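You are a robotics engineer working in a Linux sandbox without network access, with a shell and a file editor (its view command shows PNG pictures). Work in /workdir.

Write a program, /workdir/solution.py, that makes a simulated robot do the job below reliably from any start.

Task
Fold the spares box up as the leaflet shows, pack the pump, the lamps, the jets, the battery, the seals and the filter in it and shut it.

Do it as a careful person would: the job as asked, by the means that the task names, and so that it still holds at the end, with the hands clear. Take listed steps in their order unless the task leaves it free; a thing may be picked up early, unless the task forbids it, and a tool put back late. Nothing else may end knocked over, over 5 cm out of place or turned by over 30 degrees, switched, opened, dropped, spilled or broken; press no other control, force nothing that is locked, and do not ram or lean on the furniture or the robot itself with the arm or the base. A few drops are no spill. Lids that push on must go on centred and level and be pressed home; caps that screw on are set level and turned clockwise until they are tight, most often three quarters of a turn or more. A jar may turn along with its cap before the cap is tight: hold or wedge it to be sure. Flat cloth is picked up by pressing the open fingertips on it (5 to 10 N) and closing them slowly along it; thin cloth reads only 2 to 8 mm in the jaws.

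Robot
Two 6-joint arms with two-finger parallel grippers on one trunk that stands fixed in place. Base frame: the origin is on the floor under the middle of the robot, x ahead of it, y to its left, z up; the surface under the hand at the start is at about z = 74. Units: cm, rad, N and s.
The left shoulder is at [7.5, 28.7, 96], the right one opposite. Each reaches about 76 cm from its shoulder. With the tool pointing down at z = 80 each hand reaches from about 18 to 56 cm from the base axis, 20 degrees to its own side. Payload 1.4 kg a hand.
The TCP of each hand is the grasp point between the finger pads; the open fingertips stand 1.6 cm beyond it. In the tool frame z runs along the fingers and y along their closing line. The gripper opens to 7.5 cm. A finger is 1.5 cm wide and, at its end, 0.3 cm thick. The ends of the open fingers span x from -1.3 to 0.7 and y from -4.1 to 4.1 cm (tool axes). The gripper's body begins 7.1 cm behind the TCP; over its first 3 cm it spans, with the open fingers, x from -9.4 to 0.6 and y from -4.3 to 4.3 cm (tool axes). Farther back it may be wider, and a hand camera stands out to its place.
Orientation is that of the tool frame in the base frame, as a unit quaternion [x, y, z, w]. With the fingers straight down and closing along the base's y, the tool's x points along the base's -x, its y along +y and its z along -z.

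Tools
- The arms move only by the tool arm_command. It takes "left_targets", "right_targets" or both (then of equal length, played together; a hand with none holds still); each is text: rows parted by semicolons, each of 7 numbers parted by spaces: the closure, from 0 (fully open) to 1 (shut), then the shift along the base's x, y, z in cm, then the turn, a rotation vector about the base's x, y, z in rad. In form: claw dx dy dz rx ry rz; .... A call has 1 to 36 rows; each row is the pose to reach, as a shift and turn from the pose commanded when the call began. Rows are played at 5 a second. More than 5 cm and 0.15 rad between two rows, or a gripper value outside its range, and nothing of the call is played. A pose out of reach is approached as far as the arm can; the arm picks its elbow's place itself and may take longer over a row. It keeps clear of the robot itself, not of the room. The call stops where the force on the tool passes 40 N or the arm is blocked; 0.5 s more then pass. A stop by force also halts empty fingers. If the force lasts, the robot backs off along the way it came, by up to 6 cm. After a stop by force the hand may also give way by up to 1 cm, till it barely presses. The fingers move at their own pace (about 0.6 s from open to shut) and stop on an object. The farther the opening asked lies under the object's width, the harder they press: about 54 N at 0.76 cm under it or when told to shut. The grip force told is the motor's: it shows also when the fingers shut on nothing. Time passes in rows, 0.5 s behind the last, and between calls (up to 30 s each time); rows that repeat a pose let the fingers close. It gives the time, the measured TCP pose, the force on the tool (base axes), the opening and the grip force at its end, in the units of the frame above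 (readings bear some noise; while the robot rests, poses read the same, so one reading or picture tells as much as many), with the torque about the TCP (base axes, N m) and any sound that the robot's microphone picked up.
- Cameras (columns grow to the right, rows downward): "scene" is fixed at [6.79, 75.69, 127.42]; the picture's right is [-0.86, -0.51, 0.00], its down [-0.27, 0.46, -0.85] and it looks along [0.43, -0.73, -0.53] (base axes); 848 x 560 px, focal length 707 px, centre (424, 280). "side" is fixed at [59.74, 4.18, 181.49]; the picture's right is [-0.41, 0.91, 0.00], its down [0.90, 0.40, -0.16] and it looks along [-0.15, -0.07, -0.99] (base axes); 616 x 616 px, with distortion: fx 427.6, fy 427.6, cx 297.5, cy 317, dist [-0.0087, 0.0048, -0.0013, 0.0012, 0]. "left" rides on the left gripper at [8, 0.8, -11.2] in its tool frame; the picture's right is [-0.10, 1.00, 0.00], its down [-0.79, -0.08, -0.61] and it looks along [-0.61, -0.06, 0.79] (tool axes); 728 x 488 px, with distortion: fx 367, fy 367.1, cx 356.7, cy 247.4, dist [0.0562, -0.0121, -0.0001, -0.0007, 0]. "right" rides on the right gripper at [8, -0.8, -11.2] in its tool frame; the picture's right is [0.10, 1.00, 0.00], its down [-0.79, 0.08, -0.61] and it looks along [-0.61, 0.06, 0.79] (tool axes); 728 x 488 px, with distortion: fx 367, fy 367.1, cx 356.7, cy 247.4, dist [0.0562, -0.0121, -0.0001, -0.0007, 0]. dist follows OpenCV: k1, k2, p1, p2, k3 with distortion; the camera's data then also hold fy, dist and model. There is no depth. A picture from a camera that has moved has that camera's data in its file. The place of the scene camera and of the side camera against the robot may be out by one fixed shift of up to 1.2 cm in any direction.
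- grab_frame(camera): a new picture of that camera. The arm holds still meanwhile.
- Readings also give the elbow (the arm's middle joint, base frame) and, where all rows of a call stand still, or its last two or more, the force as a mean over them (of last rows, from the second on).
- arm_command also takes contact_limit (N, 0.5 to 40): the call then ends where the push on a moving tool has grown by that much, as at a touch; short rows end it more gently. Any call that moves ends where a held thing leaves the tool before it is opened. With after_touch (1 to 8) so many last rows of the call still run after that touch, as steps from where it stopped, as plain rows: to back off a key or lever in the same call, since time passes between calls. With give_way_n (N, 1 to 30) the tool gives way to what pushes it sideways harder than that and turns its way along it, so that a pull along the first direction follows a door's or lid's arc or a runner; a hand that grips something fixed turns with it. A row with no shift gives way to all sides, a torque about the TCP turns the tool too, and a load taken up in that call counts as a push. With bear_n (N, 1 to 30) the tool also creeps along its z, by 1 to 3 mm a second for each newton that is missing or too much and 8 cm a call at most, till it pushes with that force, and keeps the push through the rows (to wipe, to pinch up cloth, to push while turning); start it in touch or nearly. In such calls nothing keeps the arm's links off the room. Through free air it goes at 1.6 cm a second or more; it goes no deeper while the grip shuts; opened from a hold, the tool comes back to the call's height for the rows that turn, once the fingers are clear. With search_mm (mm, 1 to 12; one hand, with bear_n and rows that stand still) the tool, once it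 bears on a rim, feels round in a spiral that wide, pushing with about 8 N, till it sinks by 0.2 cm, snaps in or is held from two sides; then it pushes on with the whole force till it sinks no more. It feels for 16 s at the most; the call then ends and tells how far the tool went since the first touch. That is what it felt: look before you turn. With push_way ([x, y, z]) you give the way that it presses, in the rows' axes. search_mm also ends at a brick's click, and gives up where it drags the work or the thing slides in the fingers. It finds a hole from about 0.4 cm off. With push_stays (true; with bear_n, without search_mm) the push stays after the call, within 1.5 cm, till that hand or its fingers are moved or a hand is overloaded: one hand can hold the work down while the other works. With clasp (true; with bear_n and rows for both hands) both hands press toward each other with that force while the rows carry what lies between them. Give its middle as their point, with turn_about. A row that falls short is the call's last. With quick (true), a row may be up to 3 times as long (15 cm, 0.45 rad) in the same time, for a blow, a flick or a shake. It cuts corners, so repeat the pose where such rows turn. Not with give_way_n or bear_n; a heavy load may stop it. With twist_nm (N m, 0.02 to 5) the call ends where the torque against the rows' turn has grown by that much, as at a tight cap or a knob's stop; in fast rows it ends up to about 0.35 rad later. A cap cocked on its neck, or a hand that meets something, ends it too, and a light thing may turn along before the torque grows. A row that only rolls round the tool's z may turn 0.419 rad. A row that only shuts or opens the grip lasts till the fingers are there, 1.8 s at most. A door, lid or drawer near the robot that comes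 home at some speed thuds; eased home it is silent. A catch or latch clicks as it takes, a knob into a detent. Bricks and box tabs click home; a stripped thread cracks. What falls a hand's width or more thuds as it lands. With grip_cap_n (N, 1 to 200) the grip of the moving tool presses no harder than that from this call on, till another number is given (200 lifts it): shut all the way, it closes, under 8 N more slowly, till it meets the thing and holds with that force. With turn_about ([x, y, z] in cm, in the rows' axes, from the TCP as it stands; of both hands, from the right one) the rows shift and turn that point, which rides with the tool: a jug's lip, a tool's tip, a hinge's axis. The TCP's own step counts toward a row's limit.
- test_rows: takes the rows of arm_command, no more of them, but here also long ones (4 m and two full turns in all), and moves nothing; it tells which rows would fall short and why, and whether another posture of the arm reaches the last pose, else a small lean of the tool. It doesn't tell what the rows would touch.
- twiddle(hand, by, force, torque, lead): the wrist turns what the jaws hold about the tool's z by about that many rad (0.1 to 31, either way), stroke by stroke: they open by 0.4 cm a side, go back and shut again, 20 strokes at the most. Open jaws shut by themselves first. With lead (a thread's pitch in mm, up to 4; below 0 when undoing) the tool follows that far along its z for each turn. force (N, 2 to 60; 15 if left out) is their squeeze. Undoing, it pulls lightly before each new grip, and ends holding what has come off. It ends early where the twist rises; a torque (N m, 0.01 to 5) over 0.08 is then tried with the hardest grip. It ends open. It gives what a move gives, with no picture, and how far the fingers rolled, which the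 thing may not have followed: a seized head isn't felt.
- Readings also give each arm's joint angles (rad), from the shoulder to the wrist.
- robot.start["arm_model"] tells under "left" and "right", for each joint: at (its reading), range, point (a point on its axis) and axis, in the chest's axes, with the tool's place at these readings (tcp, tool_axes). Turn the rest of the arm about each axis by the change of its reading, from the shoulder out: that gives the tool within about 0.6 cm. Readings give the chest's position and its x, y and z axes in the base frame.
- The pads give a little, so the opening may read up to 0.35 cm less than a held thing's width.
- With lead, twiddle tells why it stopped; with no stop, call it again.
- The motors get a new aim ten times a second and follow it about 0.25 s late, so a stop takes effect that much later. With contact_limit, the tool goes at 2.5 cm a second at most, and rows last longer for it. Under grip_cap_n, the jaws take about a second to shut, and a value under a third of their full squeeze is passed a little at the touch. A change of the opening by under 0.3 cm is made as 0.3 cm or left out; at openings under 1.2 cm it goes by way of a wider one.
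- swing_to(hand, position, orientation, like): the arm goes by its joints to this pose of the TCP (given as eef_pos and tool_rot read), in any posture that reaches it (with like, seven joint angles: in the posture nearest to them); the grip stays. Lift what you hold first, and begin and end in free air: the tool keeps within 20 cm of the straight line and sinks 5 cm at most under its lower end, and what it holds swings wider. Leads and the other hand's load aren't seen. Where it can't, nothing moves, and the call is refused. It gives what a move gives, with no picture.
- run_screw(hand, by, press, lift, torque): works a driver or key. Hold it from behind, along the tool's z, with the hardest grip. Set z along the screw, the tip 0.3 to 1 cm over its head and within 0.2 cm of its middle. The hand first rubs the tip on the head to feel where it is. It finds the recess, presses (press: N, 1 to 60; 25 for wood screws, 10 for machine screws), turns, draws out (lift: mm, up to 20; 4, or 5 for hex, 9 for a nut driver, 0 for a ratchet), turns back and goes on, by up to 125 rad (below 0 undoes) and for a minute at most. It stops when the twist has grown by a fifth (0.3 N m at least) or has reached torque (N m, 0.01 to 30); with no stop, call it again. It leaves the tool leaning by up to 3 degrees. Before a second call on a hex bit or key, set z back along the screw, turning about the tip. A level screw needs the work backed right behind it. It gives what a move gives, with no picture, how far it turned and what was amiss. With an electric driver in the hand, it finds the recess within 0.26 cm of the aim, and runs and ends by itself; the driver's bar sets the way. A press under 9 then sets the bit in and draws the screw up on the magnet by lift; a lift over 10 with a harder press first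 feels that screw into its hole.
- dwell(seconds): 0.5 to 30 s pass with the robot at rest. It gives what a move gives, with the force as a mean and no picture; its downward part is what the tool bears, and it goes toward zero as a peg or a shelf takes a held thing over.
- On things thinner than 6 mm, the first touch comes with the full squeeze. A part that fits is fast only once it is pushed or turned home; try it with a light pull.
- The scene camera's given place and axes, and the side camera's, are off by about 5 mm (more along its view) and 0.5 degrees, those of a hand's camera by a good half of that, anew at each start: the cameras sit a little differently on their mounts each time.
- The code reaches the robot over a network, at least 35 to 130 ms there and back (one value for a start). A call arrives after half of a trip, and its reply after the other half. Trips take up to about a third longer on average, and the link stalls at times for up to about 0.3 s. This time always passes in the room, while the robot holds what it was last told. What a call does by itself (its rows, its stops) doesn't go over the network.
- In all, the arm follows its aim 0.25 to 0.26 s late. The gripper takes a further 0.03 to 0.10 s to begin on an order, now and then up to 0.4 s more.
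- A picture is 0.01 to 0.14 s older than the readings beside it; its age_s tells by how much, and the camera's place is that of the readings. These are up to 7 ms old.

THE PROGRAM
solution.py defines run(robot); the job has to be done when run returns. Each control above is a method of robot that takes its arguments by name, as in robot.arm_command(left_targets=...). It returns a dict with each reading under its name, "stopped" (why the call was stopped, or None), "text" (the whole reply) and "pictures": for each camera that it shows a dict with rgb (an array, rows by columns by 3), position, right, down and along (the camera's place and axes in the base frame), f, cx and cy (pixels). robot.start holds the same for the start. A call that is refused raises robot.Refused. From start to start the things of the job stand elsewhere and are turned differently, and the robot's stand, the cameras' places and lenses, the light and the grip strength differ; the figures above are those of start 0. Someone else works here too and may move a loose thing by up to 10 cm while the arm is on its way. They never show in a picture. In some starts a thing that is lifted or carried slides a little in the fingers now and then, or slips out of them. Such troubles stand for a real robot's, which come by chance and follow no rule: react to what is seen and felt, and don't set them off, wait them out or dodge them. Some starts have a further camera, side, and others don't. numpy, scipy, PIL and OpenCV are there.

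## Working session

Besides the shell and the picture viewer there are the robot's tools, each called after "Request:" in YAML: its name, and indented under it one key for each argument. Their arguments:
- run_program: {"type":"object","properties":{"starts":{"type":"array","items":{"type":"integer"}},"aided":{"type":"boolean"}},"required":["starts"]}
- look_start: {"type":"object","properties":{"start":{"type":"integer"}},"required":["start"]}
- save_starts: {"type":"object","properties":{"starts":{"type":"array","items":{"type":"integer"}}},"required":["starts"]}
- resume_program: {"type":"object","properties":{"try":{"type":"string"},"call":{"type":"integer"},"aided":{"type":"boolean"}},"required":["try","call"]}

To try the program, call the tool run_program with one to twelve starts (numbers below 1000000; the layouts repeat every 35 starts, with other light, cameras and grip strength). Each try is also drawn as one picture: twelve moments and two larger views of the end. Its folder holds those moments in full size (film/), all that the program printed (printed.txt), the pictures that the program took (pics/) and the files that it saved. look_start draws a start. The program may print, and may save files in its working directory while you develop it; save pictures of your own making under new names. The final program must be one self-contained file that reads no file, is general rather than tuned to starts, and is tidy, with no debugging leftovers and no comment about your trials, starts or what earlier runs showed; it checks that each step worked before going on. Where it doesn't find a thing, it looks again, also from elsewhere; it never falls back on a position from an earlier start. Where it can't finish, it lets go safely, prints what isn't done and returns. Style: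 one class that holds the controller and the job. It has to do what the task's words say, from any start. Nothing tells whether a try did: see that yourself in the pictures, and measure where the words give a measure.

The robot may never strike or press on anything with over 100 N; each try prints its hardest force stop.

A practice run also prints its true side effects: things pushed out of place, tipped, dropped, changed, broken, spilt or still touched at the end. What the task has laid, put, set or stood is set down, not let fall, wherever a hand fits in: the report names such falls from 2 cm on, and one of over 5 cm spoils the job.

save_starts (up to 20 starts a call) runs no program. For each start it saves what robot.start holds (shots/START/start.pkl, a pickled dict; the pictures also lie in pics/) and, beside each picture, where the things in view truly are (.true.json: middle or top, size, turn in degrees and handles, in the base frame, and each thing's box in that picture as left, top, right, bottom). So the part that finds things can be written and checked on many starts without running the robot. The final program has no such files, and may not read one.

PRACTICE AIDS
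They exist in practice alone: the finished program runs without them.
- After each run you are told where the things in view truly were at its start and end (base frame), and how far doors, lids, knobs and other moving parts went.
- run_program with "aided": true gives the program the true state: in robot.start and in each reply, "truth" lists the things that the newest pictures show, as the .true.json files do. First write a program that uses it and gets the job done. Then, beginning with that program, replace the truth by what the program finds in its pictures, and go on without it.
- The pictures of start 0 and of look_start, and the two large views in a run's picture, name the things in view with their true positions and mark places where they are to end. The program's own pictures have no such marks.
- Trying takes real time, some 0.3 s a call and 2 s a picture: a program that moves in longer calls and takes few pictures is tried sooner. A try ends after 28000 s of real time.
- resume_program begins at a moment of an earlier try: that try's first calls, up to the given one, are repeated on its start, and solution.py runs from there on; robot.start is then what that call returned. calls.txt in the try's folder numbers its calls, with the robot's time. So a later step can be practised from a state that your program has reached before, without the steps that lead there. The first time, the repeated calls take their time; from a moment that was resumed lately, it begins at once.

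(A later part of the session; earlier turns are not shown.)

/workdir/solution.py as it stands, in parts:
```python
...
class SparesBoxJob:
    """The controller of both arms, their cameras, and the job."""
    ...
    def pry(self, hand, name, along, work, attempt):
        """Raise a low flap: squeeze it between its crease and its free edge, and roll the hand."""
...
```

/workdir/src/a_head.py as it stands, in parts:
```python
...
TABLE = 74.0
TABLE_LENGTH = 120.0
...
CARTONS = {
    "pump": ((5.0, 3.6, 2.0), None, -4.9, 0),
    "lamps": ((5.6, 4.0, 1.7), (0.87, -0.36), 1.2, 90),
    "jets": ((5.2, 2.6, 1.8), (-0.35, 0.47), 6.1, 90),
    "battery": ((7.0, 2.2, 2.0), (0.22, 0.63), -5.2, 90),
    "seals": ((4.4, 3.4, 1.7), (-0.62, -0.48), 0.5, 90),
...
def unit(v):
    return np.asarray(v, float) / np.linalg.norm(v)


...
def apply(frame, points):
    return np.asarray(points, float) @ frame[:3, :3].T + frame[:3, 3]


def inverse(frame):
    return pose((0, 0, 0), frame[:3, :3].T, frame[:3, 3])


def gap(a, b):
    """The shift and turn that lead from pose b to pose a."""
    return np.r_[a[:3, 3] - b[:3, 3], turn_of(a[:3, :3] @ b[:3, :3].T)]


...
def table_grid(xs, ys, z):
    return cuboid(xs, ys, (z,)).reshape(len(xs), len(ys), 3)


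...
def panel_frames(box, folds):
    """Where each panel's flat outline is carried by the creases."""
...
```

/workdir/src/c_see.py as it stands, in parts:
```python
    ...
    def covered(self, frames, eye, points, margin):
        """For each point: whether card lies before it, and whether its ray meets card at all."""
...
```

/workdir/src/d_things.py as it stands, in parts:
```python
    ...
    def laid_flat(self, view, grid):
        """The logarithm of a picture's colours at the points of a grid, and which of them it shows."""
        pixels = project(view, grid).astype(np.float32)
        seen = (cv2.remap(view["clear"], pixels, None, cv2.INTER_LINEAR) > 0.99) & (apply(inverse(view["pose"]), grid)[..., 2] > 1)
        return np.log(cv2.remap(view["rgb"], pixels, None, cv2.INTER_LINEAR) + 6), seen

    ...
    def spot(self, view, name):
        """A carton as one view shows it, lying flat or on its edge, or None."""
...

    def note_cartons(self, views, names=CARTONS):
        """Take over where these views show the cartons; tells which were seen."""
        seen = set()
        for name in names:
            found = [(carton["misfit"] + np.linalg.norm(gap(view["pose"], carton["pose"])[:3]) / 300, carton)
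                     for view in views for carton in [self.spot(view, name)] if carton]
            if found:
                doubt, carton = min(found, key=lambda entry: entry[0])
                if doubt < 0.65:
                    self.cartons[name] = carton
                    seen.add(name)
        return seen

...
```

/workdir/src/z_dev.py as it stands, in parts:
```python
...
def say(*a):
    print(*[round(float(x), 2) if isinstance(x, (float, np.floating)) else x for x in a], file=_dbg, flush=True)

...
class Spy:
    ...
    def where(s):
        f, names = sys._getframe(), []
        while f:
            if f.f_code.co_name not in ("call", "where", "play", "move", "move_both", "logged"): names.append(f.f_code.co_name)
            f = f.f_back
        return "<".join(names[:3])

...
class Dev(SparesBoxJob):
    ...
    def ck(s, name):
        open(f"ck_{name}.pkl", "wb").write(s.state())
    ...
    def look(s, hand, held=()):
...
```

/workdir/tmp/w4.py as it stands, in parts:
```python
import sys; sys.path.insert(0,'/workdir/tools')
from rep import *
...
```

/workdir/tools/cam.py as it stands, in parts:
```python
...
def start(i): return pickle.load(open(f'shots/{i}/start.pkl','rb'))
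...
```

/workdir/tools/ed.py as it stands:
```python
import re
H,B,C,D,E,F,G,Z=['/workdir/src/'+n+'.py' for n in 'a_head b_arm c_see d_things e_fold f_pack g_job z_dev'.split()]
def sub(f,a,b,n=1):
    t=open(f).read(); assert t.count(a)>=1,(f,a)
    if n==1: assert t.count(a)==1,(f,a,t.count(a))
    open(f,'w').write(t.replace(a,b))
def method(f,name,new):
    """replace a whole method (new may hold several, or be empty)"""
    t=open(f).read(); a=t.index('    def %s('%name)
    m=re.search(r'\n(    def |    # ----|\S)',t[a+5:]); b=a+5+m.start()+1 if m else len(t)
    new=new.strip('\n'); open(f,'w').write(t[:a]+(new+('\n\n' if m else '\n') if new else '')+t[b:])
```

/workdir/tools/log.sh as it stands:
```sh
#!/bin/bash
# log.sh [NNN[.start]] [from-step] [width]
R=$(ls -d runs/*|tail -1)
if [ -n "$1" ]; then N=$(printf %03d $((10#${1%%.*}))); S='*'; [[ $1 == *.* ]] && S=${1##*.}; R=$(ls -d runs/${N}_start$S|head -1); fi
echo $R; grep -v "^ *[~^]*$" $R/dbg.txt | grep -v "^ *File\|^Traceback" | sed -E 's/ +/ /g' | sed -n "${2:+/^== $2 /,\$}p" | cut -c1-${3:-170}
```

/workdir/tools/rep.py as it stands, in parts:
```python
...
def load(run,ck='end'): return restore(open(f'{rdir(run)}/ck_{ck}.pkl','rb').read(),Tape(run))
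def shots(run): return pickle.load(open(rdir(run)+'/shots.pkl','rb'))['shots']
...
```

```bash
cd /workdir; python3 - <<'E'
import sys;sys.path.insert(0,'/workdir/tools')
from ed import *
method(D,'patches','''    def shades(self, view):
        """A picture laid flat over the table: a grid, what of it is seen, and its colour and brightness against the table's."""
        front, right, left = self.table
        ys = np.arange(min(right, left - TABLE_LENGTH) - 1, max(left, right + TABLE_LENGTH) + 1, 0.16)
        grid = table_grid(np.arange(front, 86, 0.16), ys, TABLE + 1.5)
        colour, seen = self.laid_flat(view, grid)
        chroma, level = colour[..., ::2] - colour[..., 1:2], colour.mean(2)
        grey = seen & (np.linalg.norm(chroma, axis=2) < 0.2)
        grey &= abs(level - np.percentile(level[grey], 35)) < 0.3 if grey.sum() > 100 else True
        white, usual = (np.median(chroma[grey], 0), np.median(level[grey])) if grey.sum() > 100 else (0, level.mean())
        weight, total = (cv2.blur(cv2.blur((grey * x).astype(np.float32), (75, 75)), (75, 75)) for x in (1, level - usual))
        near = seen & (np.linalg.norm(grid - self.box[:3, 3], axis=2) < 30) & bool(self.locked)
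        seen[near] = ~self.covered(panel_frames(self.box, self.folds), view["pose"][:3, 3], grid[near], 0.3)[0]
        return {"grid": grid, "seen": seen, "chroma": chroma - white, "level": level - usual - total / (weight + 0.02)}

    def patches(self, view, name):
        """The patches of a carton's colour over the table: their points, and which of these border on something hidden."""
        hue, strength = CARTONS[name][1], np.linalg.norm(view["chroma"], axis=2)
        if hue is None:
            # On the table it is told by its brightness; in the shade of the box it is the only grey thing.
            boxed = (abs(apply(inverse(self.box), view["grid"])[..., :2]) < (9.3, 7.6)).all(2) & bool(self.locked)
            mask = (strength < 0.17) & (view["level"] > np.where(boxed, -0.4, 0.36))
        else:
            mask = (view["chroma"] @ unit(hue) > 0.972 * strength) & (strength > 0.38 * np.linalg.norm(hue) - 0.06)
        mask = (mask & view["seen"]).astype(np.uint8)
        lettering = cv2.morphologyEx(mask, cv2.MORPH_CLOSE, np.ones((9, 9))) & (strength < 0.25)
        mask = cv2.morphologyEx(mask | lettering, cv2.MORPH_CLOSE, np.ones((5, 5)))
        count, labels, stats, _ = cv2.connectedComponentsWithStats(cv2.morphologyEx(mask, cv2.MORPH_OPEN, np.ones((4, 4))))
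        cut = cv2.dilate((~view["seen"]).astype(np.uint8), np.ones((7, 7))) > 0
        return [(view["grid"][labels == k], cut[labels == k]) for k in range(1, count) if 3.5 < stats[k, 4] * 0.16 ** 2 < 70]
''')
method(D,'note_cartons','''    def note_cartons(self, views, names=CARTONS):
        """Take over where these views show the cartons best; tells which were seen."""
        doubts = {}
        for view in views:
            view = {**view, **self.shades(view)}
            for name in names:
                carton = self.spot(view, name)
                doubt = carton["misfit"] + np.linalg.norm(gap(view["pose"], carton["pose"])[:3]) / 300 if carton else np.inf
                if doubt < doubts.get(name, 0.65):
                    doubts[name], self.cartons[name] = doubt, carton
        return set(doubts)
''')
E
sed -n '/def shades/,/def fit_carton/p' src/d_things.py | head -20; tools/log.sh 123.54 2 170 | head -48
```

```text
    def shades(self, view):
        """A picture laid flat over the table: a grid, what of it is seen, and its colour and brightness against the table's."""
        front, right, left = self.table
        ys = np.arange(min(right, left - TABLE_LENGTH) - 1, max(left, right + TABLE_LENGTH) + 1, 0.16)
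        grid = table_grid(np.arange(front, 86, 0.16), ys, TABLE + 1.5)
        colour, seen = self.laid_flat(view, grid)
        chroma, level = colour[..., ::2] - colour[..., 1:2], colour.mean(2)
        grey = seen & (np.linalg.norm(chroma, axis=2) < 0.2)
        grey &= abs(level - np.percentile(level[grey], 35)) < 0.3 if grey.sum() > 100 else True
        white, usual = (np.median(chroma[grey], 0), np.median(level[grey])) if grey.sum() > 100 else (0, level.mean())
        weight, total = (cv2.blur(cv2.blur((grey * x).astype(np.float32), (75, 75)), (75, 75)) for x in (1, level - usual))
        near = seen & (np.linalg.norm(grid - self.box[:3, 3], axis=2) < 30) & bool(self.locked)
        seen[near] = ~self.covered(panel_frames(self.box, self.folds), view["pose"][:3, 3], grid[near], 0.3)[0]
        return {"grid": grid, "seen": seen, "chroma": chroma - white, "level": level - usual - total / (weight + 0.02)}

    def patches(self, view, name):
        """The patches of a carton's colour over the table: their points, and which of these border on something hidden."""
        hue, strength = CARTONS[name][1], np.linalg.norm(view["chroma"], axis=2)
        if hue is None:
            # On the table it is told by its brightness; in the shade of the box it is the only grey thing.
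runs/123_start54
== 2 the right side call 107 t 145
 107 t=145 pry right S+ far side
 107 t=145 slide
 109 look r (41.0,-10.0,-17) sh 0.97,0.92/245 dr 0.2,0.4,-0.1 err -1.6,0.4,-0.7 S+=1 
 119 look r (39.4,0.5,-5) sh 0.99,0.96/378 dr 0.3,0.3,0.2 err -1.5,0.3,-0.7 S+=-0(0) 
 122 look r (39.4,0.5,-5) sh 1.00,0.96/376 dr -0.4,0.2,-0.0 err -1.5,0.3,-0.7 S+=-1(0) 
 132 look r (39.7,0.3,-4) sh 0.97,0.95/369 dr -0.5,0.2,-0.1 err -1.5,0.3,-0.0 S+=3(4) 
 134 t=191 pry right S+ far side
 145 look r (39.9,0.2,-4) sh 0.97,0.94/365 dr -0.5,0.2,-0.0 err -1.5,0.4,-0.6 S+=5(6) 
 147 t=213 pry right S+ far side
 158 look r (39.9,0.3,-4) sh 0.53,0.82/316 dr -0.7,-0.2,-0.1 err -1.5,0.5,-0.5 S+=21(22) 
 160 t=237 pry right S+ far side
 171 look r (39.9,0.3,-3) sh 0.99,0.95/367 dr -0.5,0.0,-0.1 err -1.5,0.4,-0.3 S+=10(11) 
 173 t=256 pry right S+ far side
 182 look r (39.6,0.1,-4) sh 0.96,0.96/579 dr -0.8,-0.3,-0.1 err -1.6,0.1,-0.1 S+=24(26) 
 188 t=280 pry right S+ far side
 197 look r (40.0,0.4,-3) sh 0.95,0.94/356 dr -0.5,0.2,0.0 err -1.4,0.4,-0.4 S+=38(36) 
 199 t=302 pry right S+ far side
 208 look r (39.5,0.7,-4) sh 0.99,0.96/381 dr -0.6,0.2,-0.1 err -1.5,0.4,-0.3 S+=11(11) 
 210 t=320 pry right S+ far side
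 218 look r (39.5,0.6,-4) sh 0.94,0.95/362 dr -0.5,0.2,0.0 err -1.5,0.3,-0.2 S+=21(22) 
 221 t=341 pry right S+ far side
 230 look r (39.6,0.7,-4) sh 0.97,0.93/349 dr -0.5,0.2,0.1 err -1.4,0.4,-0.1 S+=38(37) 
 232 t=360 pry right S+ far side
 243 look r (39.2,0.8,-5) sh 0.98,0.95/376 dr -0.4,0.2,-0.1 err -1.5,0.4,0.1 S+=12(13) 
 245 t=379 pry right S+ far side
 256 look r (39.2,0.8,-5) sh 0.96,0.96/366 dr -0.4,0.2,0.1 err -1.5,0.4,0.2 S+=22(23) 
 258 t=401 pry right S+ far side
 266 look r (39.3,0.8,-5) sh 0.96,0.94/352 dr -0.4,0.3,0.1 err -1.4,0.4,-0.7 S+=40(38) 
 ! withdraw: a side doesn't stay up
 270 look r (39.2,0.8,-5) sh 0.99,0.95/410 dr 0.3,0.4,0.2 err -1.5,0.4,-0.7 S+=39(38) 
 272 t=428 pry right S+ far side
 273 look r (39.3,0.8,-5) sh 0.93,0.92/352 dr -0.4,0.3,0.1 err -1.4,0.4,-0.7 S+=40(38) 
 285 look r (39.2,0.7,-5) sh 0.93,0.93/311 dr -0.4,0.3,0.0 err -1.6,0.4,-0.6 S+=66(66) 
 287 t=451 bend right S+
 293 look r (40.5,1.1,-4) sh 0.92,0.94/339 dr -0.4,0.2,-0.0 err -1.6,0.3,-0.1 S+=87(87) 
== 3 the right front ear call 295 t 471
 297 look l (40.5,1.1,-4) sh 0.77,0.88/275 dr 0.1,0.1,0.0 err -1.6,0.3,-0.2 F+=-10 
 303 look r (40.5,1.1,-4) sh 0.91,0.87/274 dr -0.4,0.2,-0.2 err -1.6,0.3,-0.1 F+=91(-12) 
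 306 look r (40.5,0.9,-4) sh 0.94,0.93/496 dr -0.3,-0.2,-0.1 err -1.6,0.1,0.1 F+=-10(-12) 
 317 look r (40.4,1.1,-4) sh 1.00,0.93/290 dr -0.1,0.1,-0.1 err -1.6,0.2,-0.3 F+=83(84) 
== 4 the left side call 319 t 516
 319 t=516 pry right S- near side
 321 look r (40.4,1.1,-4) sh 0.95,0.93/358 dr 0.1,0.3,0.2 err -1.6,0.2,-0.3 S-=1(1) 
 ! stopped 332 pry<raise_flap<attempt row 15 (right hand): force at 4 [ 0.79 1.01 1.26 1.16 1.15 -0.76]
 333 look r (40.5,1.1,-4) sh 0.71,0.87/304 dr 0.1,0.2,0.0 err -1.6,0.2,-0.2 S-=9(8) 
 336 t=541 pry right S- near side
```

```bash
cd /workdir; sed -n 1,262p src/e_fold.py
```

```text
    # ---------------------------------------------------------------- placing and holding the box

    def hinge(self, name, along, **folds):
        """A crease's frame: x leads out over the flat panel, y along the crease, z off the parent."""
        parent, point, axis, _ = PANELS[name]
        axis, up = np.array([*axis, 0.0]), np.array([0, 0, 1.0])
        origin = np.array([*point, CARD / 2]) + along * abs(axis)
        return panel_frames(self.box, {**self.folds, **folds})[parent] @ pose(origin, np.c_[np.cross(up, axis), -axis, up])

    def edge(self, name, hinge, along):
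        """Where a flap's free edge is in a crease's frame."""
        _, point, axis, outline = PANELS[name]
        outward = np.array([-axis[1], axis[0]])
        length = ((np.array(outline) - point) @ outward).max()
        place = (*(point + length * outward + along * np.abs(axis)), CARD / 2)
        return apply(inverse(hinge) @ panel_frames(self.box, self.folds)[name], place)

    def station(self, work):
        """Where the box is to stand for a piece of work: within reach, and with the place of work on the table."""
        inset, nearest, farthest, turn = STATIONS[work]
        return pose((np.clip(self.table[0] + inset, nearest, farthest), 0, TABLE), rot("z", turn))

    def bring(self, work):
        for _ in range(6):
            goal = self.station(work)
            if (abs(gap(self.box, goal)[[0, 1, 5]]) < (1.8, 3.0, 0.11)).all():
                return
            if self.folds["front"] > 80 and "front" not in self.working:
                self.carry(["front"], 0, goal)
            elif max(self.folds["side", 1], self.folds["side", -1]) > 65:
                self.carry([("side", side) for side in (-1, 1) if self.folds["side", side] > 65], -2, goal)
            else:
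                self.slide(goal)
        raise Unfinished("the box doesn't get to where it can be worked on")

    def end_grips(self, hand, boxes):
        """Poses, for each pose of the blank, in which shut fingertips stand on the table at one of its ends."""
        def grip(box, place, lean):
            return box @ pose((*place, 0), rot("y", -lean) @ DOWN, TIP + (np.clip(lean / 10, -0.7, 0.6), 0, 0.1))

        def fits(box, place, lean):
            return all(self.reaches(hand, shifted(grip(box, place, lean), box[:3, 1] * np.sign(place[1]) * out)) for out in (0, 2))

        places = [(x, 33.5) for x in (0, -3.5, 3.5, -7, 7)] + [(11.8, 27.95), (-11.8, 27.95)]
        for place in places if hand == "left" else [(x, -19.45) for x in (0, -1.5, 1.5, -3, 3, -8.4, 8.4)]:
            leans = [next((lean for lean in (10, 20, 0, 30, -12, 39, -22, 46, -32) if fits(box, place, lean)), None)
                     for box in (boxes[0], boxes[-1])]
            if None not in leans and min(apply(box, (*place, 0))[0] for box in boxes) > self.table[0] + 2:
                return [grip(box, place, lean) for box, lean in zip(boxes, np.linspace(*leans, len(boxes)))]
        raise Unfinished(f"the {hand} hand can't reach the end of the blank")

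    def slide(self, goal):
        """Clasp the flat blank by its two ends and slide it to goal."""
        for _ in range(4):
            first = self.box
            for hand, way in (("left", 1), ("right", -1)):
                self.travel(hand, self.above(hand, shifted(self.end_grips(hand, [self.box])[0], way * 1.5 * self.box[:3, 1]), 5), 0.97)
            self.look("right")
            if np.linalg.norm(gap(self.box, first) * (1, 1, 1, 0, 0, 30)) < 2:
                break
        count = 8 + int(np.linalg.norm(gap(goal, self.box) * (1, 1, 1, 0, 0, 30)))
        boxes = [blend(self.box, goal, share) for share in np.linspace(0, 1, count)]
        ends, down, along, away = {hand: self.end_grips(hand, boxes) for hand in HANDS}, {}, {}, {}
        for hand, way in (("left", 1), ("right", -1)):
            grips = ends[hand]
            outside = shifted(grips[0], way * 1.5 * self.box[:3, 1])
            drag = apply(grips[-1], TIP) - apply(grips[0], TIP)
            drag *= min(2.0, 4.5 / (np.linalg.norm(drag) + 1e-6))
            down[hand] = [self.above(hand, outside, 1.5), shifted(outside, (0, 0, -0.2))]
            along[hand] = [(shifted(grip, (0, 0, -0.2)), (0, 0, -5) + 6 * unit(apply(other, TIP) - apply(grip, TIP)) + drag * (k > 0))
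                           for k, (grip, other) in enumerate(zip(grips, ends[OTHER[hand]]))]
        self.move_both(down, step=1.5)
        self.move_both({hand: path[:1] for hand, path in along.items()}, step=1.0)
        self.move_both({hand: path[1:] for hand, path in along.items()})
        for _ in range(3):
            short = {hand: goal[:3, :3].T @ (apply(along[hand][-1][0], TIP) - apply(self.real(hand), TIP)) for hand in HANDS}
            short = {hand: goal[:3, :3] @ (short[hand][0], (short["left"][1] + short["right"][1]) / 2, 0) for hand in HANDS}
            if max(map(np.linalg.norm, short.values())) > 0.7:
                self.move_both({hand: [(along[hand][-1][0], self.push[hand][:3] + np.clip(1.5 * short[hand], -3, 3))] for hand in HANDS}, step=1)
        for hand, way in (("left", 1), ("right", -1)):
            clear = shifted(self.real(hand), way * 0.8 * goal[:3, 1] + (0, 0, 0.5))
            away[hand] = [clear, self.above(hand, clear, 8)]
        self.move_both(away, step=2)
        self.box = goal
        self.park("left")
        self.travel("right", self.overlook("right", 12), 0)
        self.look("right")

    def gripping(self, hinge, grip, angle, reach):
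        """The pose of a hand that pinches a flap from its free edge, the fingertips so far from the crease."""
        return hinge @ pose((0, 0, 0), rot("y", 90 - angle)) @ pose((0, 0, reach), grip, TIP)

    def wall_grip(self, names, along, moves):
        """A pose from which the right hand can pinch one of these standing walls and follow the box's moves."""
        for lean in LEANS:
            for name in names:
                for flip in (1, -1):
                    hinge = self.hinge(name, along) @ pose((-0.35 * (name == "front"), 0, 0))
                    grip = self.gripping(hinge, across(flip, lean), 90, 2.3)
                    if all(self.reaches("right", move @ grip) for move in moves):
                        return grip
        raise Unfinished("the right hand can't reach a wall")

    def pinch(self, hand, grip):
        """Come down astride a wall and shut the fingers on it; tells whether they hold it."""
        self.travel(hand, self.above(hand, grip, 4.5), 0.25, grip)
        self.move(hand, 1, grip_cap_n=200)
        return 0.08 < self.width(hand) < 1.4

    def release(self, hand, grip):
        self.move(hand, grip, 0.35, grip, grip, grip, self.above(hand, grip, 7))

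    def carry(self, names, along, goal):
        """Slide the box to goal by one of its walls."""
        def plan():
            return self.wall_grip(names, along, [blend(self.box, goal, share) @ inverse(self.box) for share in (0, 0.5, 1)]),

        grip, = self.prepare("right", None, plan)
        if self.pinch("right", grip):
            grip, self.box = goal @ inverse(self.box) @ grip, goal
            self.move("right", grip, step=2)
            self.settle("right", grip, 0.5, (1, 1, 0))
        self.release("right", self.aim("right"))
        self.look("right")

    def prepare(self, hand, work, plan, hold=None):
        """Have the box at its station, held if need be, and a hand over the first pose of a plan made on a fresh look."""
        for attempt in range(6):
            if work:
                self.bring(work)
            if hold:
                hold()
            else:
                self.park(OTHER[hand])
            result = plan()
            over = self.above(hand, result[0], 7)
            if self.watcher == hand and np.linalg.norm(gap(self.aim(hand), over) * np.repeat((1, 10 * (attempt < 2)), 3)) < 6.5:
                return result
            self.travel(hand, over, min(self.closure[hand], 0.3))
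            self.look(hand)
        raise Unfinished("the box doesn't stay in its place")

    def pin(self, hand, spot, force):
        """Pin the box to the table with shut fingers; spot is their pose and force their push, in the box frame."""
        for _ in range(4):
            miss = abs(apply(inverse(self.box) @ self.real(hand), TIP) - apply(spot, TIP))
            if (miss < (2, 1.2, 0.8)).all() and self.push[hand].any():
                return
            if (miss > (2, 0.5, 0.6)).any():
                self.park(OTHER[hand])
                self.travel(hand, self.above(hand, self.box @ spot, 4), 0.97)
                self.look(hand)
                self.travel(hand, self.above(hand, self.box @ spot, 1.2), 0.97)
                self.settle(hand, self.above(hand, self.box @ spot, 1.2))
            self.move(hand, self.box @ shifted(spot, (0, 0, -0.3)), (self.box @ spot, self.box[:3, :3] @ force), step=1.2)
        raise Unfinished("the box can't be held")

    def hold_flat(self, x, y, force):
        """Hold the blank down with the left hand at a place that lies on the table."""
        place = (max(x, self.table[0] + 4 - self.box[0, 3]), y, CARD)
        turn = self.bearing("left", apply(self.box, place)) - heading(self.box)
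        self.pin("left", pose(place, rot("z", turn) @ rot("y", -25) @ DOWN, TIP + (0.6, 0, 0.1)), (0, 0, -force))

    def hold_wall(self, force=14):
        """Hold the box down by its front wall with the right hand, which leans out of the way."""
        self.pin("right", pose((0, -7.7, 5.62), rot("x", 45) @ DOWN, TIP + (0, -0.3, 0.1)), (0, 2, -force))

    def grip_wall(self):
        """Pinch the front wall with the right hand and press it down, so that the box can neither slide nor tip."""
        for _ in range(3):
            if self.closure["right"] == 1 and self.width("right") > 0.5 and self.push["right"].any():
                return
            grip, = self.prepare("right", None, lambda: (self.wall_grip(["front"], 0, [np.eye(4)]),))
            if self.pinch("right", grip):
                self.move("right", (self.real("right"), (0, 0, -12)), step=1.5)
        raise Unfinished("the box can't be held")

    # ---------------------------------------------------------------- the sides, the wings and the ears

    def straddle(self, hinge, grip, roll, width, press=0.0, lift=0.0):
        """The pose and push of a hand whose inner fingertip stands on a flap's parent, right by the crease."""
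        inward = np.array([0, -np.sign(grip[0, 1]) * width / 2, 0])
        target = hinge @ pose((-0.3, 0, CARD / 2), rot("y", -roll) @ grip, TIP + inward)
        arm, down = target[:3, :3] @ inward, -hinge[:3, 2]
        return target, np.r_[(press - lift) * down, np.cross(arm, (press + lift) * down)]

    def farthest(self, hand, stance, first, last, lean_cost):
        """The grip across a crease with which a hand's stance gets farthest from first toward last, and how far."""
        def fits(grip, angle, rise=0):
            return self.reaches(hand, shifted(stance(grip, angle), (0, 0, rise)))

        best = (-np.inf, None, None)
        for lean in LEANS:
            for grip in (across(1, lean), across(-1, lean)):
                if last - lean_cost * lean > best[0] and fits(grip, first) and fits(grip, first, 3):
                    angles = np.arange(last, max(first, best[0] + lean_cost * lean), -2)
                    angle = next((angle for angle in angles if fits(grip, angle) and fits(grip, (first + angle) / 2)), None)
                    best = best if angle is None else (angle - lean_cost * lean, grip, angle)
        if best[1] is None:
            raise Unfinished(f"the {hand} hand can't reach the crease")
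        return stance(best[1], first), *best[1:]

    def land(self, hand, stance, width, height):
        """Set the fingertips down on the work from a little above it."""
        self.travel(hand, shifted(stance[0], (0, 0, height)), 1 - width / OPENING)
        self.settle(hand, shifted(stance[0], (0, 0, height)), axes=(1, 1, 0))
        aimed = shifted(stance[0], (apply(self.aim(hand), TIP) - apply(stance[0], TIP)) * (1, 1, 0))
        self.move(hand, shifted(aimed, (0, 0, -0.5)), (aimed, stance[1] / 2), step=1.2)
        felt = np.clip((apply(aimed, TIP) - apply(self.real(hand), TIP))[2], -0.8, 0.3)
        self.drift[hand] = shifted(self.drift[hand], (0, 0, felt))
        self.move(hand, (aimed, stance[1]), step=1.2)

    def pry(self, hand, name, along, work, attempt):
        """Raise a low flap: squeeze it between its crease and its free edge, and roll the hand."""
        def plan():
            hinge = self.hinge(name, along)
            edge = self.edge(name, hinge, along)
            return *self.farthest(hand, lambda grip, roll: self.straddle(hinge, grip, roll, edge[0])[0], -3.3, 46, 0.6), hinge, edge

        _, grip, roll, hinge, edge = self.prepare(hand, work, plan)
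        # A flat flap is lifted by friction alone, so each new attempt squeezes and stands a little differently.
        squeeze, foot = ((14, 0), (17, -0.1), (15, 0.2), (19, -0.3))[attempt % 4]
        if self.folds[name] > 8:
            squeeze, foot = 14 if self.folds[name] < 25 else 30, 0
        # At the table's brink the outer fingertip may not dip, or it catches on the table instead of the flap.
        brink = -1 < apply(hinge, edge)[0] - self.table[0] < 2.2
        dip, lift = (-1.5, 0) if brink and attempt % 3 != 1 else (-3.3, -6)
        at, wide = partial(self.straddle, hinge @ pose((foot, 0, 0)), grip), edge[0] + 1.2 - foot
        self.land(hand, at(dip, wide, 18, lift), wide, 2 + edge[2])
        self.move(hand, 1, at(dip, wide - 1.2, 18, lift), step=1, grip_cap_n=squeeze)
        self.rest(0.6)
        span = self.width(hand)
        path = [at(0, span, 22), at(5, span, 25, 3), at(roll, span, 23, 3)]
        if span < edge[0] - 1.2:
            # The squeeze has folded the flap up between the fingers, or they have slipped off it.
            self.move(hand, at(0, 0.3, 12), step=1, grip_cap_n=30)
            self.rest(0.6)
            span, roll = self.width(hand), min(roll, 16 if name == "flap" else 34)
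            path = [at(roll, span, 8)]
        if span > 0.08 and not self.move(hand, *path, step=1):
            self.rest(2.5)
        self.move(hand, 1 - wide / OPENING, at(roll / 2, wide, 6), at(0, wide)[0], self.above(hand, at(0, wide)[0], 7))
        self.folds[name] += 18
        self.look(hand)

    def bend(self, hand, name, along):
        """Pinch a standing side or wing and swing it far over, so that it springs back upright."""
        def plan():
            hinge = self.hinge(name, along)
            return *self.farthest(hand, lambda grip, angle: self.gripping(hinge, grip, angle, reach), 90, last, 0.05), hinge

        # A side meets more resistance than a wing: its ears jam on the flat walls.
        reach, last, torque = (2.6, 150, 14) if name[0] == "side" else (2.2, 154, 4)
        upright, grip, top, hinge = self.prepare(hand, "near wing's swing" if name == ("wing", -1) else "far " + name[0], plan)
        arc = [self.gripping(hinge, grip, angle, reach) for angle in np.linspace(90, top, 5)]
        if self.pinch(hand, shifted(upright, hinge[:3, 0] * (reach + 0.9) * np.cos(np.radians(self.folds[name])))):
            self.move(hand, *[(target, np.r_[0, 0, -1, -torque * k * hinge[:3, 1]]) for k, target in enumerate(arc)])
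            self.rest(SETTING + 2)
            self.move(hand, *arc[-2::-1])
            self.folds[name] = 86
            self.folds.update({ear: -9 for ear in CREASES if PANELS[ear][0] == name})
```

```bash
cd /workdir; tools/log.sh 123.67 9 150 | grep -v " pry " | head -42; sed -n 263,330p src/e_fold.py
```

```text
runs/123_start67
== 9 the right wing call 405 t 792
 407 look l (39.2,-0.1,-1) sh 0.53,0.69/179 dr 0.1,-0.3,-0.2 err -0.0,0.4,0.8 W+=1(1) 
 417 look l (39.2,-0.1,-1) sh 0.58,0.72/183 dr 0.1,-0.3,-0.2 err 0.0,0.3,0.6 W+=0(0) 
 428 look l (39.3,0.1,-2) sh 0.54,0.71/183 dr 0.1,-0.3,-0.2 err 0.0,0.4,-0.0 W+=0(0) 
 439 look l (39.3,0.1,-2) sh 0.59,0.73/186 dr 0.1,-0.3,-0.2 err 0.0,0.4,-0.1 W+=-0(0) 
 450 look l (39.3,0.1,-2) sh 0.55,0.72/184 dr 0.1,-0.3,-0.2 err -0.1,0.4,0.7 W+=-0(0) 
 464 look l (39.4,0.1,-2) sh 0.57,0.72/184 dr 0.1,-0.3,-0.2 err -0.0,0.4,0.6 W+=-0(0) 
 478 look l (39.4,0.1,-3) sh 0.56,0.72/186 dr 0.1,-0.2,-0.2 err -0.0,0.3,0.5 W+=0(0) 
 488 look l (39.4,0.2,-3) sh 0.58,0.72/187 dr 0.1,-0.3,-0.2 err 0.0,0.4,0.4 W+=0(0) 
 500 look l (39.4,0.2,-3) sh 0.55,0.72/185 dr 0.1,-0.3,-0.2 err 0.0,0.4,0.3 W+=-0(0) 
 511 look l (39.4,0.2,-3) sh 0.56,0.72/188 dr 0.1,-0.3,-0.2 err -0.1,0.4,0.2 W+=-0(0) 
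 524 look l (39.5,0.3,-3) sh 0.56,0.70/186 dr 0.1,-0.2,-0.2 err -0.0,0.4,0.7 W+=-0(0) 
 536 look l (39.5,0.3,-3) sh 0.58,0.73/190 dr 0.1,-0.3,-0.2 err 0.0,0.4,0.6 W+=-0(0) 
 548 look l (39.6,0.3,-4) sh 0.56,0.71/189 dr 0.1,-0.2,-0.2 err -0.0,0.3,0.4 W+=0(0) 
 ! withdraw: a wing doesn't stay up
 552 look r (39.6,0.3,-4) sh 0.95,0.83/288 dr 0.1,-0.3,-0.2 err 0.0,0.3,0.4 W+=0 
 556 look l (39.6,0.3,-4) sh 0.50,0.70/187 dr 0.1,-0.2,-0.2 err 0.0,0.3,0.4 W+=0(0) 
 566 look l (39.6,0.3,-4) sh 0.55,0.72/189 dr 0.1,-0.3,-0.2 err 0.0,0.3,0.3 W+=-0(0) 
 576 look l (39.6,0.3,-4) sh 0.56,0.71/190 dr 0.1,-0.2,-0.2 err 0.0,0.3,0.3 W+=-0(0) 
 586 look l (39.7,0.4,-4) sh 0.59,0.72/191 dr 0.1,-0.2,-0.2 err 0.1,0.4,0.1 W+=-0(0) 
 597 look l (39.7,0.4,-4) sh 0.55,0.70/190 dr 0.1,-0.3,-0.2 err -0.0,0.4,-0.1 W+=-0(0) 
 611 look l (39.7,0.4,-4) sh 0.60,0.72/196 dr 0.1,-0.2,-0.2 err 0.0,0.3,-0.1 W+=-0(0) 
 622 look l (39.7,0.4,-4) sh 0.60,0.71/193 dr 0.1,-0.2,-0.2 err -0.0,0.3,0.1 W+=1(1) 
 633 look l (39.7,0.5,-4) sh 0.60,0.72/191 dr 0.1,-0.2,-0.2 err 0.1,0.4,0.1 W+=1(1) 
 643 look l (39.6,0.5,-4) sh 0.56,0.71/192 dr 0.1,-0.3,-0.2 err 0.0,0.4,0.0 W+=23(23) 
 656 look l (39.6,0.7,-5) sh 0.95,0.81/219 dr 0.4,-0.5,0.1 err 0.0,0.5,0.4 W+=40(37) 
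 671 look l (39.6,0.7,-5) sh 0.84,0.78/214 dr 0.5,-0.5,0.1 err -0.1,0.5,0.1 W+=68(67) 
 673 t=1315 bend left W+
 679 look l (40.9,0.7,-5) sh 0.36,0.68/197 dr 0.1,-0.2,-0.4 err -0.0,0.4,0.6 W+=87(89) 
== 10 the left wing call 682 t 1339
 682 t=1339 carry
 685 look r (40.9,0.7,-5) sh 0.97,0.82/231 dr 0.1,-0.3,-0.2 err 0.0,0.4,0.6 W-=1 
 691 look r (42.6,0.1,-4) sh 0.98,0.80/235 dr -0.1,-0.4,-0.1 err -0.0,0.4,0.9 W-=1 
 695 look l (42.5,0.3,-4) sh 0.85,0.82/178 dr 0.7,-0.3,-0.3 err -0.1,0.6,1.1 W-=1(0) 
 698 look l (42.5,0.3,-4) sh 0.68,0.79/189 dr 0.7,0.0,-0.2 err -0.1,0.6,1.0 W-=1(0) 
 708 look l (42.5,0.2,-4) sh 0.83,0.88/203 dr 0.8,0.1,-0.2 err -0.1,0.5,0.8 W-=9(9) 
 718 look l (42.6,0.2,-4) sh 0.80,0.87/201 dr 0.8,0.1,-0.2 err -0.1,0.5,0.8 W-=28(29) 
 733 look l (44.1,-0.0,-3) sh 0.75,0.87/172 dr 0.6,-0.1,-0.2 err -0.1,0.5,0.1 W-=59(64) 
 735 t=1440 bend left W-
 735 t=1440 carry
 737 look r (44.2,-0.1,-3) sh 0.95,0.83/246 dr 0.2,-0.5,-0.3 err -0.0,0.4,0.0 W-=67 
        self.release(hand, upright)
        self.look(hand)

    def raise_flap(self, name):
        """Work a side or a wing until it stands upright by itself."""
        hand, along = ("right", -4) if name[0] == "side" else ("left", 22.5)
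        work, wanted = ("far " if name[1] > 0 else "near ") + name[0], 85 if name[0] == "side" else 87
        self.working = (name,)
        for attempt in range(12):
            if self.folds[name] < 52:
                self.pry(hand, name, along - 2.3 * (work == "far side"), work, attempt)
                continue
            self.bend(hand, name, along)
            if self.folds[name] >= wanted:
                return
            wanted -= 1.5
        raise Unfinished(f"a {name[0]} doesn't stay up")

    def ear_grip(self, name, flip, angle):
        """The pose of a hand that pinches an ear from above."""
        end, side = (-1 if name[0] == "front ear" else 1), name[1]
        swing = pose((side * 10.15, end * 7.83, 0), rot("z", end * side * angle))
        return self.box @ swing @ pose((0, end * (4.5 if flip * end < 0 else 3.8), 3.2), rot("z", 90 * flip) @ DOWN, TIP)

    def ear_swing(self, hand, name):
        """The pose astride an ear, and the grip and the angles with which the wrist swings it farthest."""
        middle = apply(panel_frames(self.box, self.folds)[name], (name[1] * 14.2, PANELS[name][3][2][1], CARD / 2))
        swings = []
        for flip in (1, -1):
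            for first in self.folds[name] + np.array([0, 12, 24, 36]):
                angles = np.linspace(first, 153, 13)
                grips = [self.ear_grip(name, flip, angle) for angle in angles]
                astride = shifted(grips[0], (middle - apply(grips[0], TIP)) * (1, 1, 0))
                count = next((k for k, grip in enumerate(grips) if not self.reaches(hand, grip)), 13)
                if count > 1 and self.reaches(hand, astride):
                    swings.append((angles[count - 1] - 0.1 * first, astride, flip, angles[:count]))
        if not swings:
            raise Unfinished(f"the {hand} hand can't reach a {name[0]}")
        return max(swings, key=lambda swing: swing[0])[1:]

    def fold_ear(self, name):
        """Pinch an ear, swing it far into the box and let it spring back square."""
        hand, work, hold = "left", "back ear", self.hold_wall
        if name[0] == "front ear":
            hand, work, hold = "right", "far side", lambda: self.hold_flat(0, 18, 12)
        self.working = (name,)
        for _ in range(4):
            astride, flip, angles = self.prepare(hand, work, lambda: self.ear_swing(hand, name), hold)
            arc = [self.ear_grip(name, flip, angle) for angle in angles]
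            self.travel(hand, self.above(hand, astride, 4), 0.3, astride)
            self.move(hand, 1, arc[0], 1, grip_cap_n=200)
            if 0.08 < self.width(hand) < 0.7:
                self.move(hand, *arc[1:])
                self.rest(SETTING)
                self.folds[name] = SET * (angles[-1] - 12)
                arc = [self.ear_grip(name, flip, angle) for angle in np.linspace(max(angles[0], self.folds[name]), angles[-1], 5)]
                self.move(hand, *arc[-2::-1], 0.5, arc[0], arc[0], self.above(hand, arc[0], 7))
            else:
                self.release(hand, arc[0])
            self.look(hand)
            if self.folds[name] <= 76:
                # The camera may have had the ear edge-on.
                self.move(hand, self.above(hand, shifted(self.aim(hand), 6 * PANELS[name][2][0] * self.box[:3, 1]), 0))
                self.look(hand)
            if self.folds[name] > 76:
                return
        raise Unfinished(f"a {name[0]} doesn't stay in")
```

```bash
cd /workdir; cat > tools/build.py <<'E'
"""build.py [exp.py|- [RUN[.START]:STEP|RUN[.START]:@CALL ...] [last=N]] : no args -> the final program"""
import sys,glob,base64,zlib,pickle
parts=sorted(glob.glob('src/[a-h]_*.py'))
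txt=''.join(open(f).read() for f in parts)
args=[a for a in sys.argv[1:] if '=' not in a];opts=[a for a in sys.argv[1:] if '=' in a]
if args:
    txt+=open('src/z_dev.py').read()
    sts={}
    for f in args[1:]:
        raw=None
        if ':' in f:
            r,k=f.split(':');r,_,sn=r.partition('.');R=glob.glob(f'runs/{int(r):03d}_start{sn or "*"}')[0];f=R+f'/ck_{k}.pkl'
            if k[0]=='@': raw=[h for h in pickle.load(open(R+'/shots.pkl','rb'))['shots'] if h['n']==int(k[1:])][0]['state']
        raw=raw or open(f,'rb').read();d=pickle.loads(raw);sts[d['reading']['t']]=base64.b64encode(zlib.compress(raw)).decode();print('resume',f.split('/ck')[0],'call',d['_n'])
    txt+='\nSTATES = %r\n'%sts+(open(args[0]).read() if args[0]!='-' else 'class Exp(Dev): pass\n')
    txt+=''.join(f'Exp.{o}\n' for o in opts)
    txt+='''
def run(robot):
    s = Exp(robot, STATES[min(STATES, key=lambda t: abs(t - robot.start["t"]))] if STATES else None)
    try:
        s.exp()
    except Exception:
        say("".join(traceback.format_exc().splitlines(True)[-14:])); print(traceback.format_exc()[-150:])
    s.ck('end')
    pickle.dump({"grabs": s.robot.grabs, "shots": s.shots}, open("shots.pkl", "wb"))
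'''
else:
    txt+='\n\ndef run(robot):\n    SparesBoxJob(robot).run()\n'
open('solution.py','w').write(txt);compile(txt,'solution.py','exec');print(len(txt.split('\n')),'lines')
E
cat > exp/q1.py <<'E'
class Exp(Dev):
    verbose = ("pry", "land")
    eye = "scene"
    def exp(s):
        name = s.working[0]
        hand, along, work = ("right", -6.3, "far side") if name[0] == "side" else ("left", 22.5, "far wing")
        s.look(hand)
        for k in range(2):
            s.pry(hand, name, along, work, k)
E
python3 tools/build.py exp/q1.py 123.67:@417 123.54:@197
```

```text
resume runs/123_start67 call 417
resume runs/123_start54 call 197
2178 lines
```

Request:
resume_program:
  try: "runs/123_start67"
  call: 417
  aided: true

```text
start 67: the program ran to its end; ended at 860 s after 32 calls; force stops 1, the hardest at 40 N; side effects: none; picture: runs/125_start67/film.png
truly, at the start (base frame, cm): spares box middle [48.9, 14.2, 74.1], turned 34.0 degrees; pump middle [46.8, 55.9, 75.0], turned 23.0 degrees; spares box inside top [48.8, 14.4, 74.3], turned 34.0 degrees; lamps middle [54.1, 46.5, 74.8], turned 11.0 degrees; jets middle [75.5, 39.7, 74.9], turned 58.0 degrees; battery middle [63.4, -9.0, 75.0], turned -96.0 degrees; seals middle [43.4, -29.9, 74.8], turned 81.0 degrees; filter middle [67.3, -19.6, 75.0], turned -93.0 degrees; spares box left lid wing middle [27.1, 25.3, 74.1], turned to 0.0 degrees (shut 90.0, open 0.0); spares box lid middle [36.9, 31.7, 74.1], turned to -0.0 degrees (shut 90.0, open 0.0); spares box left back ear middle [32.2, 15.9, 74.1], turned to 0.0 degrees (shut 90.0, open 0.0); spares box back wall middle [42.8, 23.2, 74.1], turned to -0.0 degrees (shut 90.0, open 0.0); spares box lid flap middle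 [31.4, 39.8, 74.1], turned to 0.0 degrees (shut 90.0, open 0.0); spares box right lid wing middle [46.4, 38.6, 74.1], turned to 0.0 degrees (shut 90.0, open 0.0); spares box left side middle [38.3, 7.0, 74.1], turned to 0.0 degrees (shut 90.0, open 0.0); spares box right back ear middle [53.4, 30.4, 74.1], turned to 0.0 degrees (shut 90.0, open 0.0)
truly, at the end (base frame, cm): spares box middle [39.2, -0.4, 74.2], turned -2.0 degrees; pump middle [46.8, 55.9, 75.0], turned 23.0 degrees; spares box inside top [39.2, -0.2, 74.3], turned -2.0 degrees; lamps middle [40.5, 54.7, 74.8], turned 37.0 degrees; jets middle [75.5, 39.7, 74.9], turned 58.0 degrees; battery middle [45.2, -37.5, 75.0], turned 169.0 degrees; seals middle [43.4, -29.9, 74.8], turned 81.0 degrees; filter middle [67.3, -19.6, 75.0], turned -93.0 degrees; spares box right lid wing middle [51.7, 20.6, 74.2], turned to 0.0 degrees (shut 90.0, open 0.0); spares box lid middle [40.0, 20.7, 74.1], turned to 0.0 degrees (shut 90.0, open 0.0); spares box right back ear middle [46.8, 7.4, 76.8], turned to 85.5 degrees (shut 90.0, open 0.0); spares box lid flap middle [40.3, 30.6, 74.2], turned to 0.2 degrees (shut 90.0, open 0.0); spares box back wall middle [39.6, 10.4, 74.2], turned to -0.0 degrees (shut 90.0, open 0.0); spares box right side middle [49.4, -0.8, 76.8], turned to 89.5 degrees (shut 90.0, open 0.0); spares box left back ear middle [32.3, 7.7, 76.8], turned to 89.7 degrees (shut 90.0, open 0.0); spares box left lid wing middle [28.2, 21.5, 74.2], turned to 0.1 degrees (shut 90.0, open 0.0)
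truly, parts that move: spares box left lid wing turns from 90 (shut) to 0 (open) degrees: 0 at the start, 0 to 0.1 on the way, 0.1 at the end; spares box lid turns from 90 (shut) to 0 (open) degrees: -0 at the start, -0.2 to 2.6 on the way, 0 at the end; spares box left back ear turns from 90 (shut) to 0 (open) degrees: 0 at the start, -15 to 153.2 on the way, 89.7 at the end; spares box back wall turns from 90 (shut) to 0 (open) degrees: -0 at the start, -3.5 to 1.6 on the way, -0 at the end; spares box lid flap turns from 90 (shut) to 0 (open) degrees: 0 at the start, -0.1 to 0.2 on the way, 0.2 at the end; spares box right lid wing turns from 90 (shut) to 0 (open) degrees: 0 at the start, 0 to 1.3 on the way, 0 at the end; spares box left side turns from 90 (shut) to 0 (open) degrees: 0 at the start, 0 to 143 on the way, 89.9 at the end; spares box right back ear turns from 90 (shut) to 0 (open) degrees: 0 at the start, -20.8 to 146.2 on the way, 85.5 at the end
```

Request:
resume_program:
  try: "runs/123_start54"
  call: 197
  aided: true

```text
start 54: the program ran to its end; ended at 353 s after 44 calls; force stops 0; side effects: none; picture: runs/126_start54/film.png
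truly, at the start (base frame, cm): spares box middle [42.6, -10.4, 74.1], turned -16.0 degrees; pump middle [72.3, 32.6, 75.0], turned -159.0 degrees; spares box inside top [42.6, -10.2, 74.3], turned -16.0 degrees; lamps middle [29.0, 15.9, 74.8], turned -52.0 degrees; jets middle [40.4, 43.3, 74.9], turned -116.0 degrees; battery middle [53.9, -40.6, 75.0], turned 31.0 degrees; seals middle [28.5, -33.2, 74.8], turned 132.0 degrees; filter middle [52.6, -33.2, 75.0], turned -109.0 degrees; spares box front wall middle [39.5, -20.8, 74.1], turned to -0.0 degrees (shut 90.0, open 0.0); spares box wall top middle [38.7, -23.6, 74.1], turned to -0.0 degrees (shut 90.0, open 0.0); spares box left front ear middle [27.3, -17.1, 74.1], turned to -0.0 degrees (shut 90.0, open 0.0); spares box inner wall middle [37.9, -26.4, 74.1], turned to -0.0 degrees (shut 90.0, open 0.0); spares box left side middle [30.3, -6.7, 74.1], turned to 0.0 degrees (shut 90.0, open 0.0); spares box right front ear middle [51.8, -24.3, 74.1], turned to -0.0 degrees (shut 90.0, open 0.0); spares box right side middle [54.9, -14.0, 74.1], turned to 0.0 degrees (shut 90.0, open 0.0); spares box back wall middle [45.6, 0.0, 74.1], turned to -0.0 degrees (shut 90.0, open 0.0)
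truly, at the end (base frame, cm): spares box middle [41.3, 0.1, 74.2], turned -3.0 degrees; pump middle [48.2, 41.2, 75.0], turned -164.0 degrees; spares box inside top [41.3, 0.2, 74.3], turned -3.0 degrees; lamps middle [31.1, 43.0, 74.8], turned 29.0 degrees; jets middle [40.4, 43.3, 74.9], turned -116.0 degrees; battery middle [53.9, -40.6, 75.0], turned 31.0 degrees; seals middle [32.8, -37.8, 74.8], turned 162.0 degrees; filter middle [46.3, -42.2, 75.0], turned 162.0 degrees; spares box right front ear middle [51.9, -11.3, 76.6], turned to -1.1 degrees (shut 90.0, open 0.0); spares box right side middle [52.4, -0.5, 76.6], turned to 68.2 degrees (shut 90.0, open 0.0); spares box front wall middle [40.7, -10.8, 74.2], turned to 0.8 degrees (shut 90.0, open 0.0); spares box wall top middle [40.5, -13.7, 74.2], turned to 0.1 degrees (shut 90.0, open 0.0); spares box inner wall middle [40.4, -16.7, 74.3], turned to 0.0 degrees (shut 90.0, open 0.0); spares box right back ear middle [53.0, 10.2, 76.6], turned to 0.0 degrees (shut 90.0, open 0.0); spares box back wall middle [41.9, 10.9, 74.2], turned to -0.0 degrees (shut 90.0, open 0.0); leaflet middle [78.0, -10.4, 87.3], turned -89.0 degrees
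truly, parts that move: spares box front wall turns from 90 (shut) to 0 (open) degrees: -0 at the start, -0 to 1.6 on the way, 0.8 at the end; spares box wall top turns from 90 (shut) to 0 (open) degrees: -0 at the start, -0 to 0.1 on the way, 0.1 at the end; spares box left front ear turns from 90 (shut) to 0 (open) degrees: -0 at the start, -0 to 1.5 on the way, 1.5 at the end; spares box inner wall turns from 90 (shut) to 0 (open) degrees: -0 at the start, -0 to -0 on the way, 0 at the end; spares box left side turns from 90 (shut) to 0 (open) degrees: 0 at the start, 0 to 0 on the way, 0 at the end; spares box right front ear turns from 90 (shut) to 0 (open) degrees: -0 at the start, -1.1 to 1 on the way, -1.1 at the end; spares box right side turns from 90 (shut) to 0 (open) degrees: 0 at the start, 0 to 117.8 on the way, 68.2 at the end; spares box back wall turns from 90 (shut) to 0 (open) degrees: -0 at the start, -1.4 to 0.7 on the way, -0 at the end
```

```bash
cd /workdir; cut -c1-150 runs/125_start67/dbg.txt | sed 's/S+=[0-9]* //; s/F[+-]=[0-9]* //g'; echo; cut -c1-150 runs/126_start54/dbg.txt; ls runs/125_start67/pics | grep png | tail -18 | tr '\n' ' '
```

```text
  417 look l (39.2,-0.0,-1) sh 0.58,0.71/182 dr 0.1,-0.3,-0.2 err 0.0,0.4,0.6 W+=0(0) 
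 419 t=0 pry left W+ far wing
    422 land:1352 l 12.3,22.7,-0.7 lag -0.1,-0.2,0.5 F 2,-0,10 w 5.6 | B+=86 B-=90
    424 land:1355 l 12.3,22.8,-0.7 lag -1.8,-0.1,0.3 F 0,0,20 w 5.59 | B+=86 B-=90
    426 pry:1374 l 11.4,22.5,-0.9 lag -1.6,0.1,0.5 F 3,-1,20 w 3.48 | B+=86 B-=90
    429 pry:1384 l 9.3,22.4,0.4 lag 1.3,0.1,0.8 F -3,0,13 w 0.0 | B+=86 B-=90
    432 pry:1386 l 12.1,22.5,6.7 lag 0.2,-0.0,0.4 F -1,0,-1 w 5.62 | B+=86 B-=90
  432 look l (39.2,-0.0,-2) sh 0.58,0.71/182 dr 0.1,-0.3,-0.2 err 0.0,0.4,0.5 W+=0(0) 
 434 t=841 pry left W+ far wing
    437 land:1352 l 12.2,22.7,-0.7 lag -0.1,-0.2,0.6 F 0,1,11 w 5.6 | B+=86 B-=90
    439 land:1355 l 11.9,22.6,-0.8 lag -1.4,0.1,0.4 F 0,1,20 w 5.6 | B+=86 B-=90
    441 pry:1374 l 12.0,22.5,-0.8 lag -2.2,0.2,0.3 F 2,2,20 w 4.35 | B+=86 B-=90
    444 pry:1384 l 9.4,22.5,0.4 lag 1.2,0.0,0.8 F -2,2,14 w 0.0 | B+=86 B-=90
    447 pry:1386 l 12.1,22.6,6.8 lag 0.1,-0.1,0.3 F 3,-1,-0 w 5.78 | B+=86 B-=90
  447 look l (39.2,-0.0,-2) sh 0.56,0.71/181 dr 0.1,-0.3,-0.2 err 0.0,0.4,0.4 W+=0(0) 

  197 look r (40.0,0.4,-3) sh 0.95,0.94/355 dr -0.5,0.2,-0.0 err -1.4,0.4,-0.4 S+=38(36) 
 199 t=0 pry right S+ far side
    205 land:1352 r 12.1,-6.6,0.2 lag -0.3,-0.1,-0.1 F 2,1,13 w 5.47 | S+=28
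    207 land:1355 r 12.1,-6.7,-0.2 lag -1.0,-0.5,0.1 F 1,0,20 w 5.47 | S+=28
    209 pry:1374 r 11.9,-6.4,0.2 lag -0.8,-0.3,-0.2 F 0,0,20 w 3.7 | S+=36
    212 pry:1380 r 9.2,-6.7,0.2 lag 0.7,0.4,0.1 F 2,0,12 w 0.23 | F+=1 S+=87 front=1
    215 pry:1384 r 8.9,-6.8,0.4 lag 1.0,0.5,-0.0 F 3,2,15 w 0.4 | S+=116 front=1 back=-1 F-=1
    218 pry:1386 r 12.7,-6.4,7.5 lag -0.2,0.1,-0.2 F -4,-2,0 w 5.38 | F+=-1 S+=65 front=1
  218 look r (39.7,0.4,-4) sh 0.93,0.93/316 dr -0.6,0.1,-0.0 err -1.5,0.4,-0.5 S+=65(65) 
 220 t=329 pry right S+ far side
    226 land:1352 r 11.2,-6.5,0.1 lag 0.1,0.1,0.1 F -2,-1,11 w 3.48 | F+=-1 S+=65 front=1 F-=1
    228 land:1355 r 11.3,-6.5,-0.0 lag -0.8,-0.4,0.0 F 2,1,19 w 3.45 | F+=-1 S+=65 front=1 F-=1
    230 pry:1374 r 9.6,-6.6,0.0 lag 0.5,-0.3,-0.0 F -2,-0,20 w 0.25 | F+=-1 S+=85 front=1 F-=1
    233 pry:1380 r 9.5,-6.5,0.3 lag 0.5,0.2,-0.0 F 3,2,12 w 0.23 | F+=-1 S+=88 front=1 back=-1 F-=1
    236 pry:1384 r 9.0,-6.5,0.5 lag 0.9,0.2,-0.1 F 2,3,16 w 0.3 | F+=-1 S+=117 front=2 back=-1 F-=1
    239 pry:1386 r 11.5,-6.4,7.0 lag 0.0,0.1,0.3 F -3,-2,0 w 3.38 | F+=-1 S+=68 front=1
  239 look r (39.7,0.4,-3) sh 0.97,0.95/323 dr -0.4,0.2,0.0 err -1.6,0.3,-0.4 S+=68(68) 
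472_left.png 473_scene.png 476_scene.png 478_scene.png 480_scene.png 483_scene.png 486_scene.png 487_left.png 488_scene.png 491_scene.png 493_scene.png 495_scene.png 498_scene.png 501_scene.png 502_left.png 503_scene.png 
```

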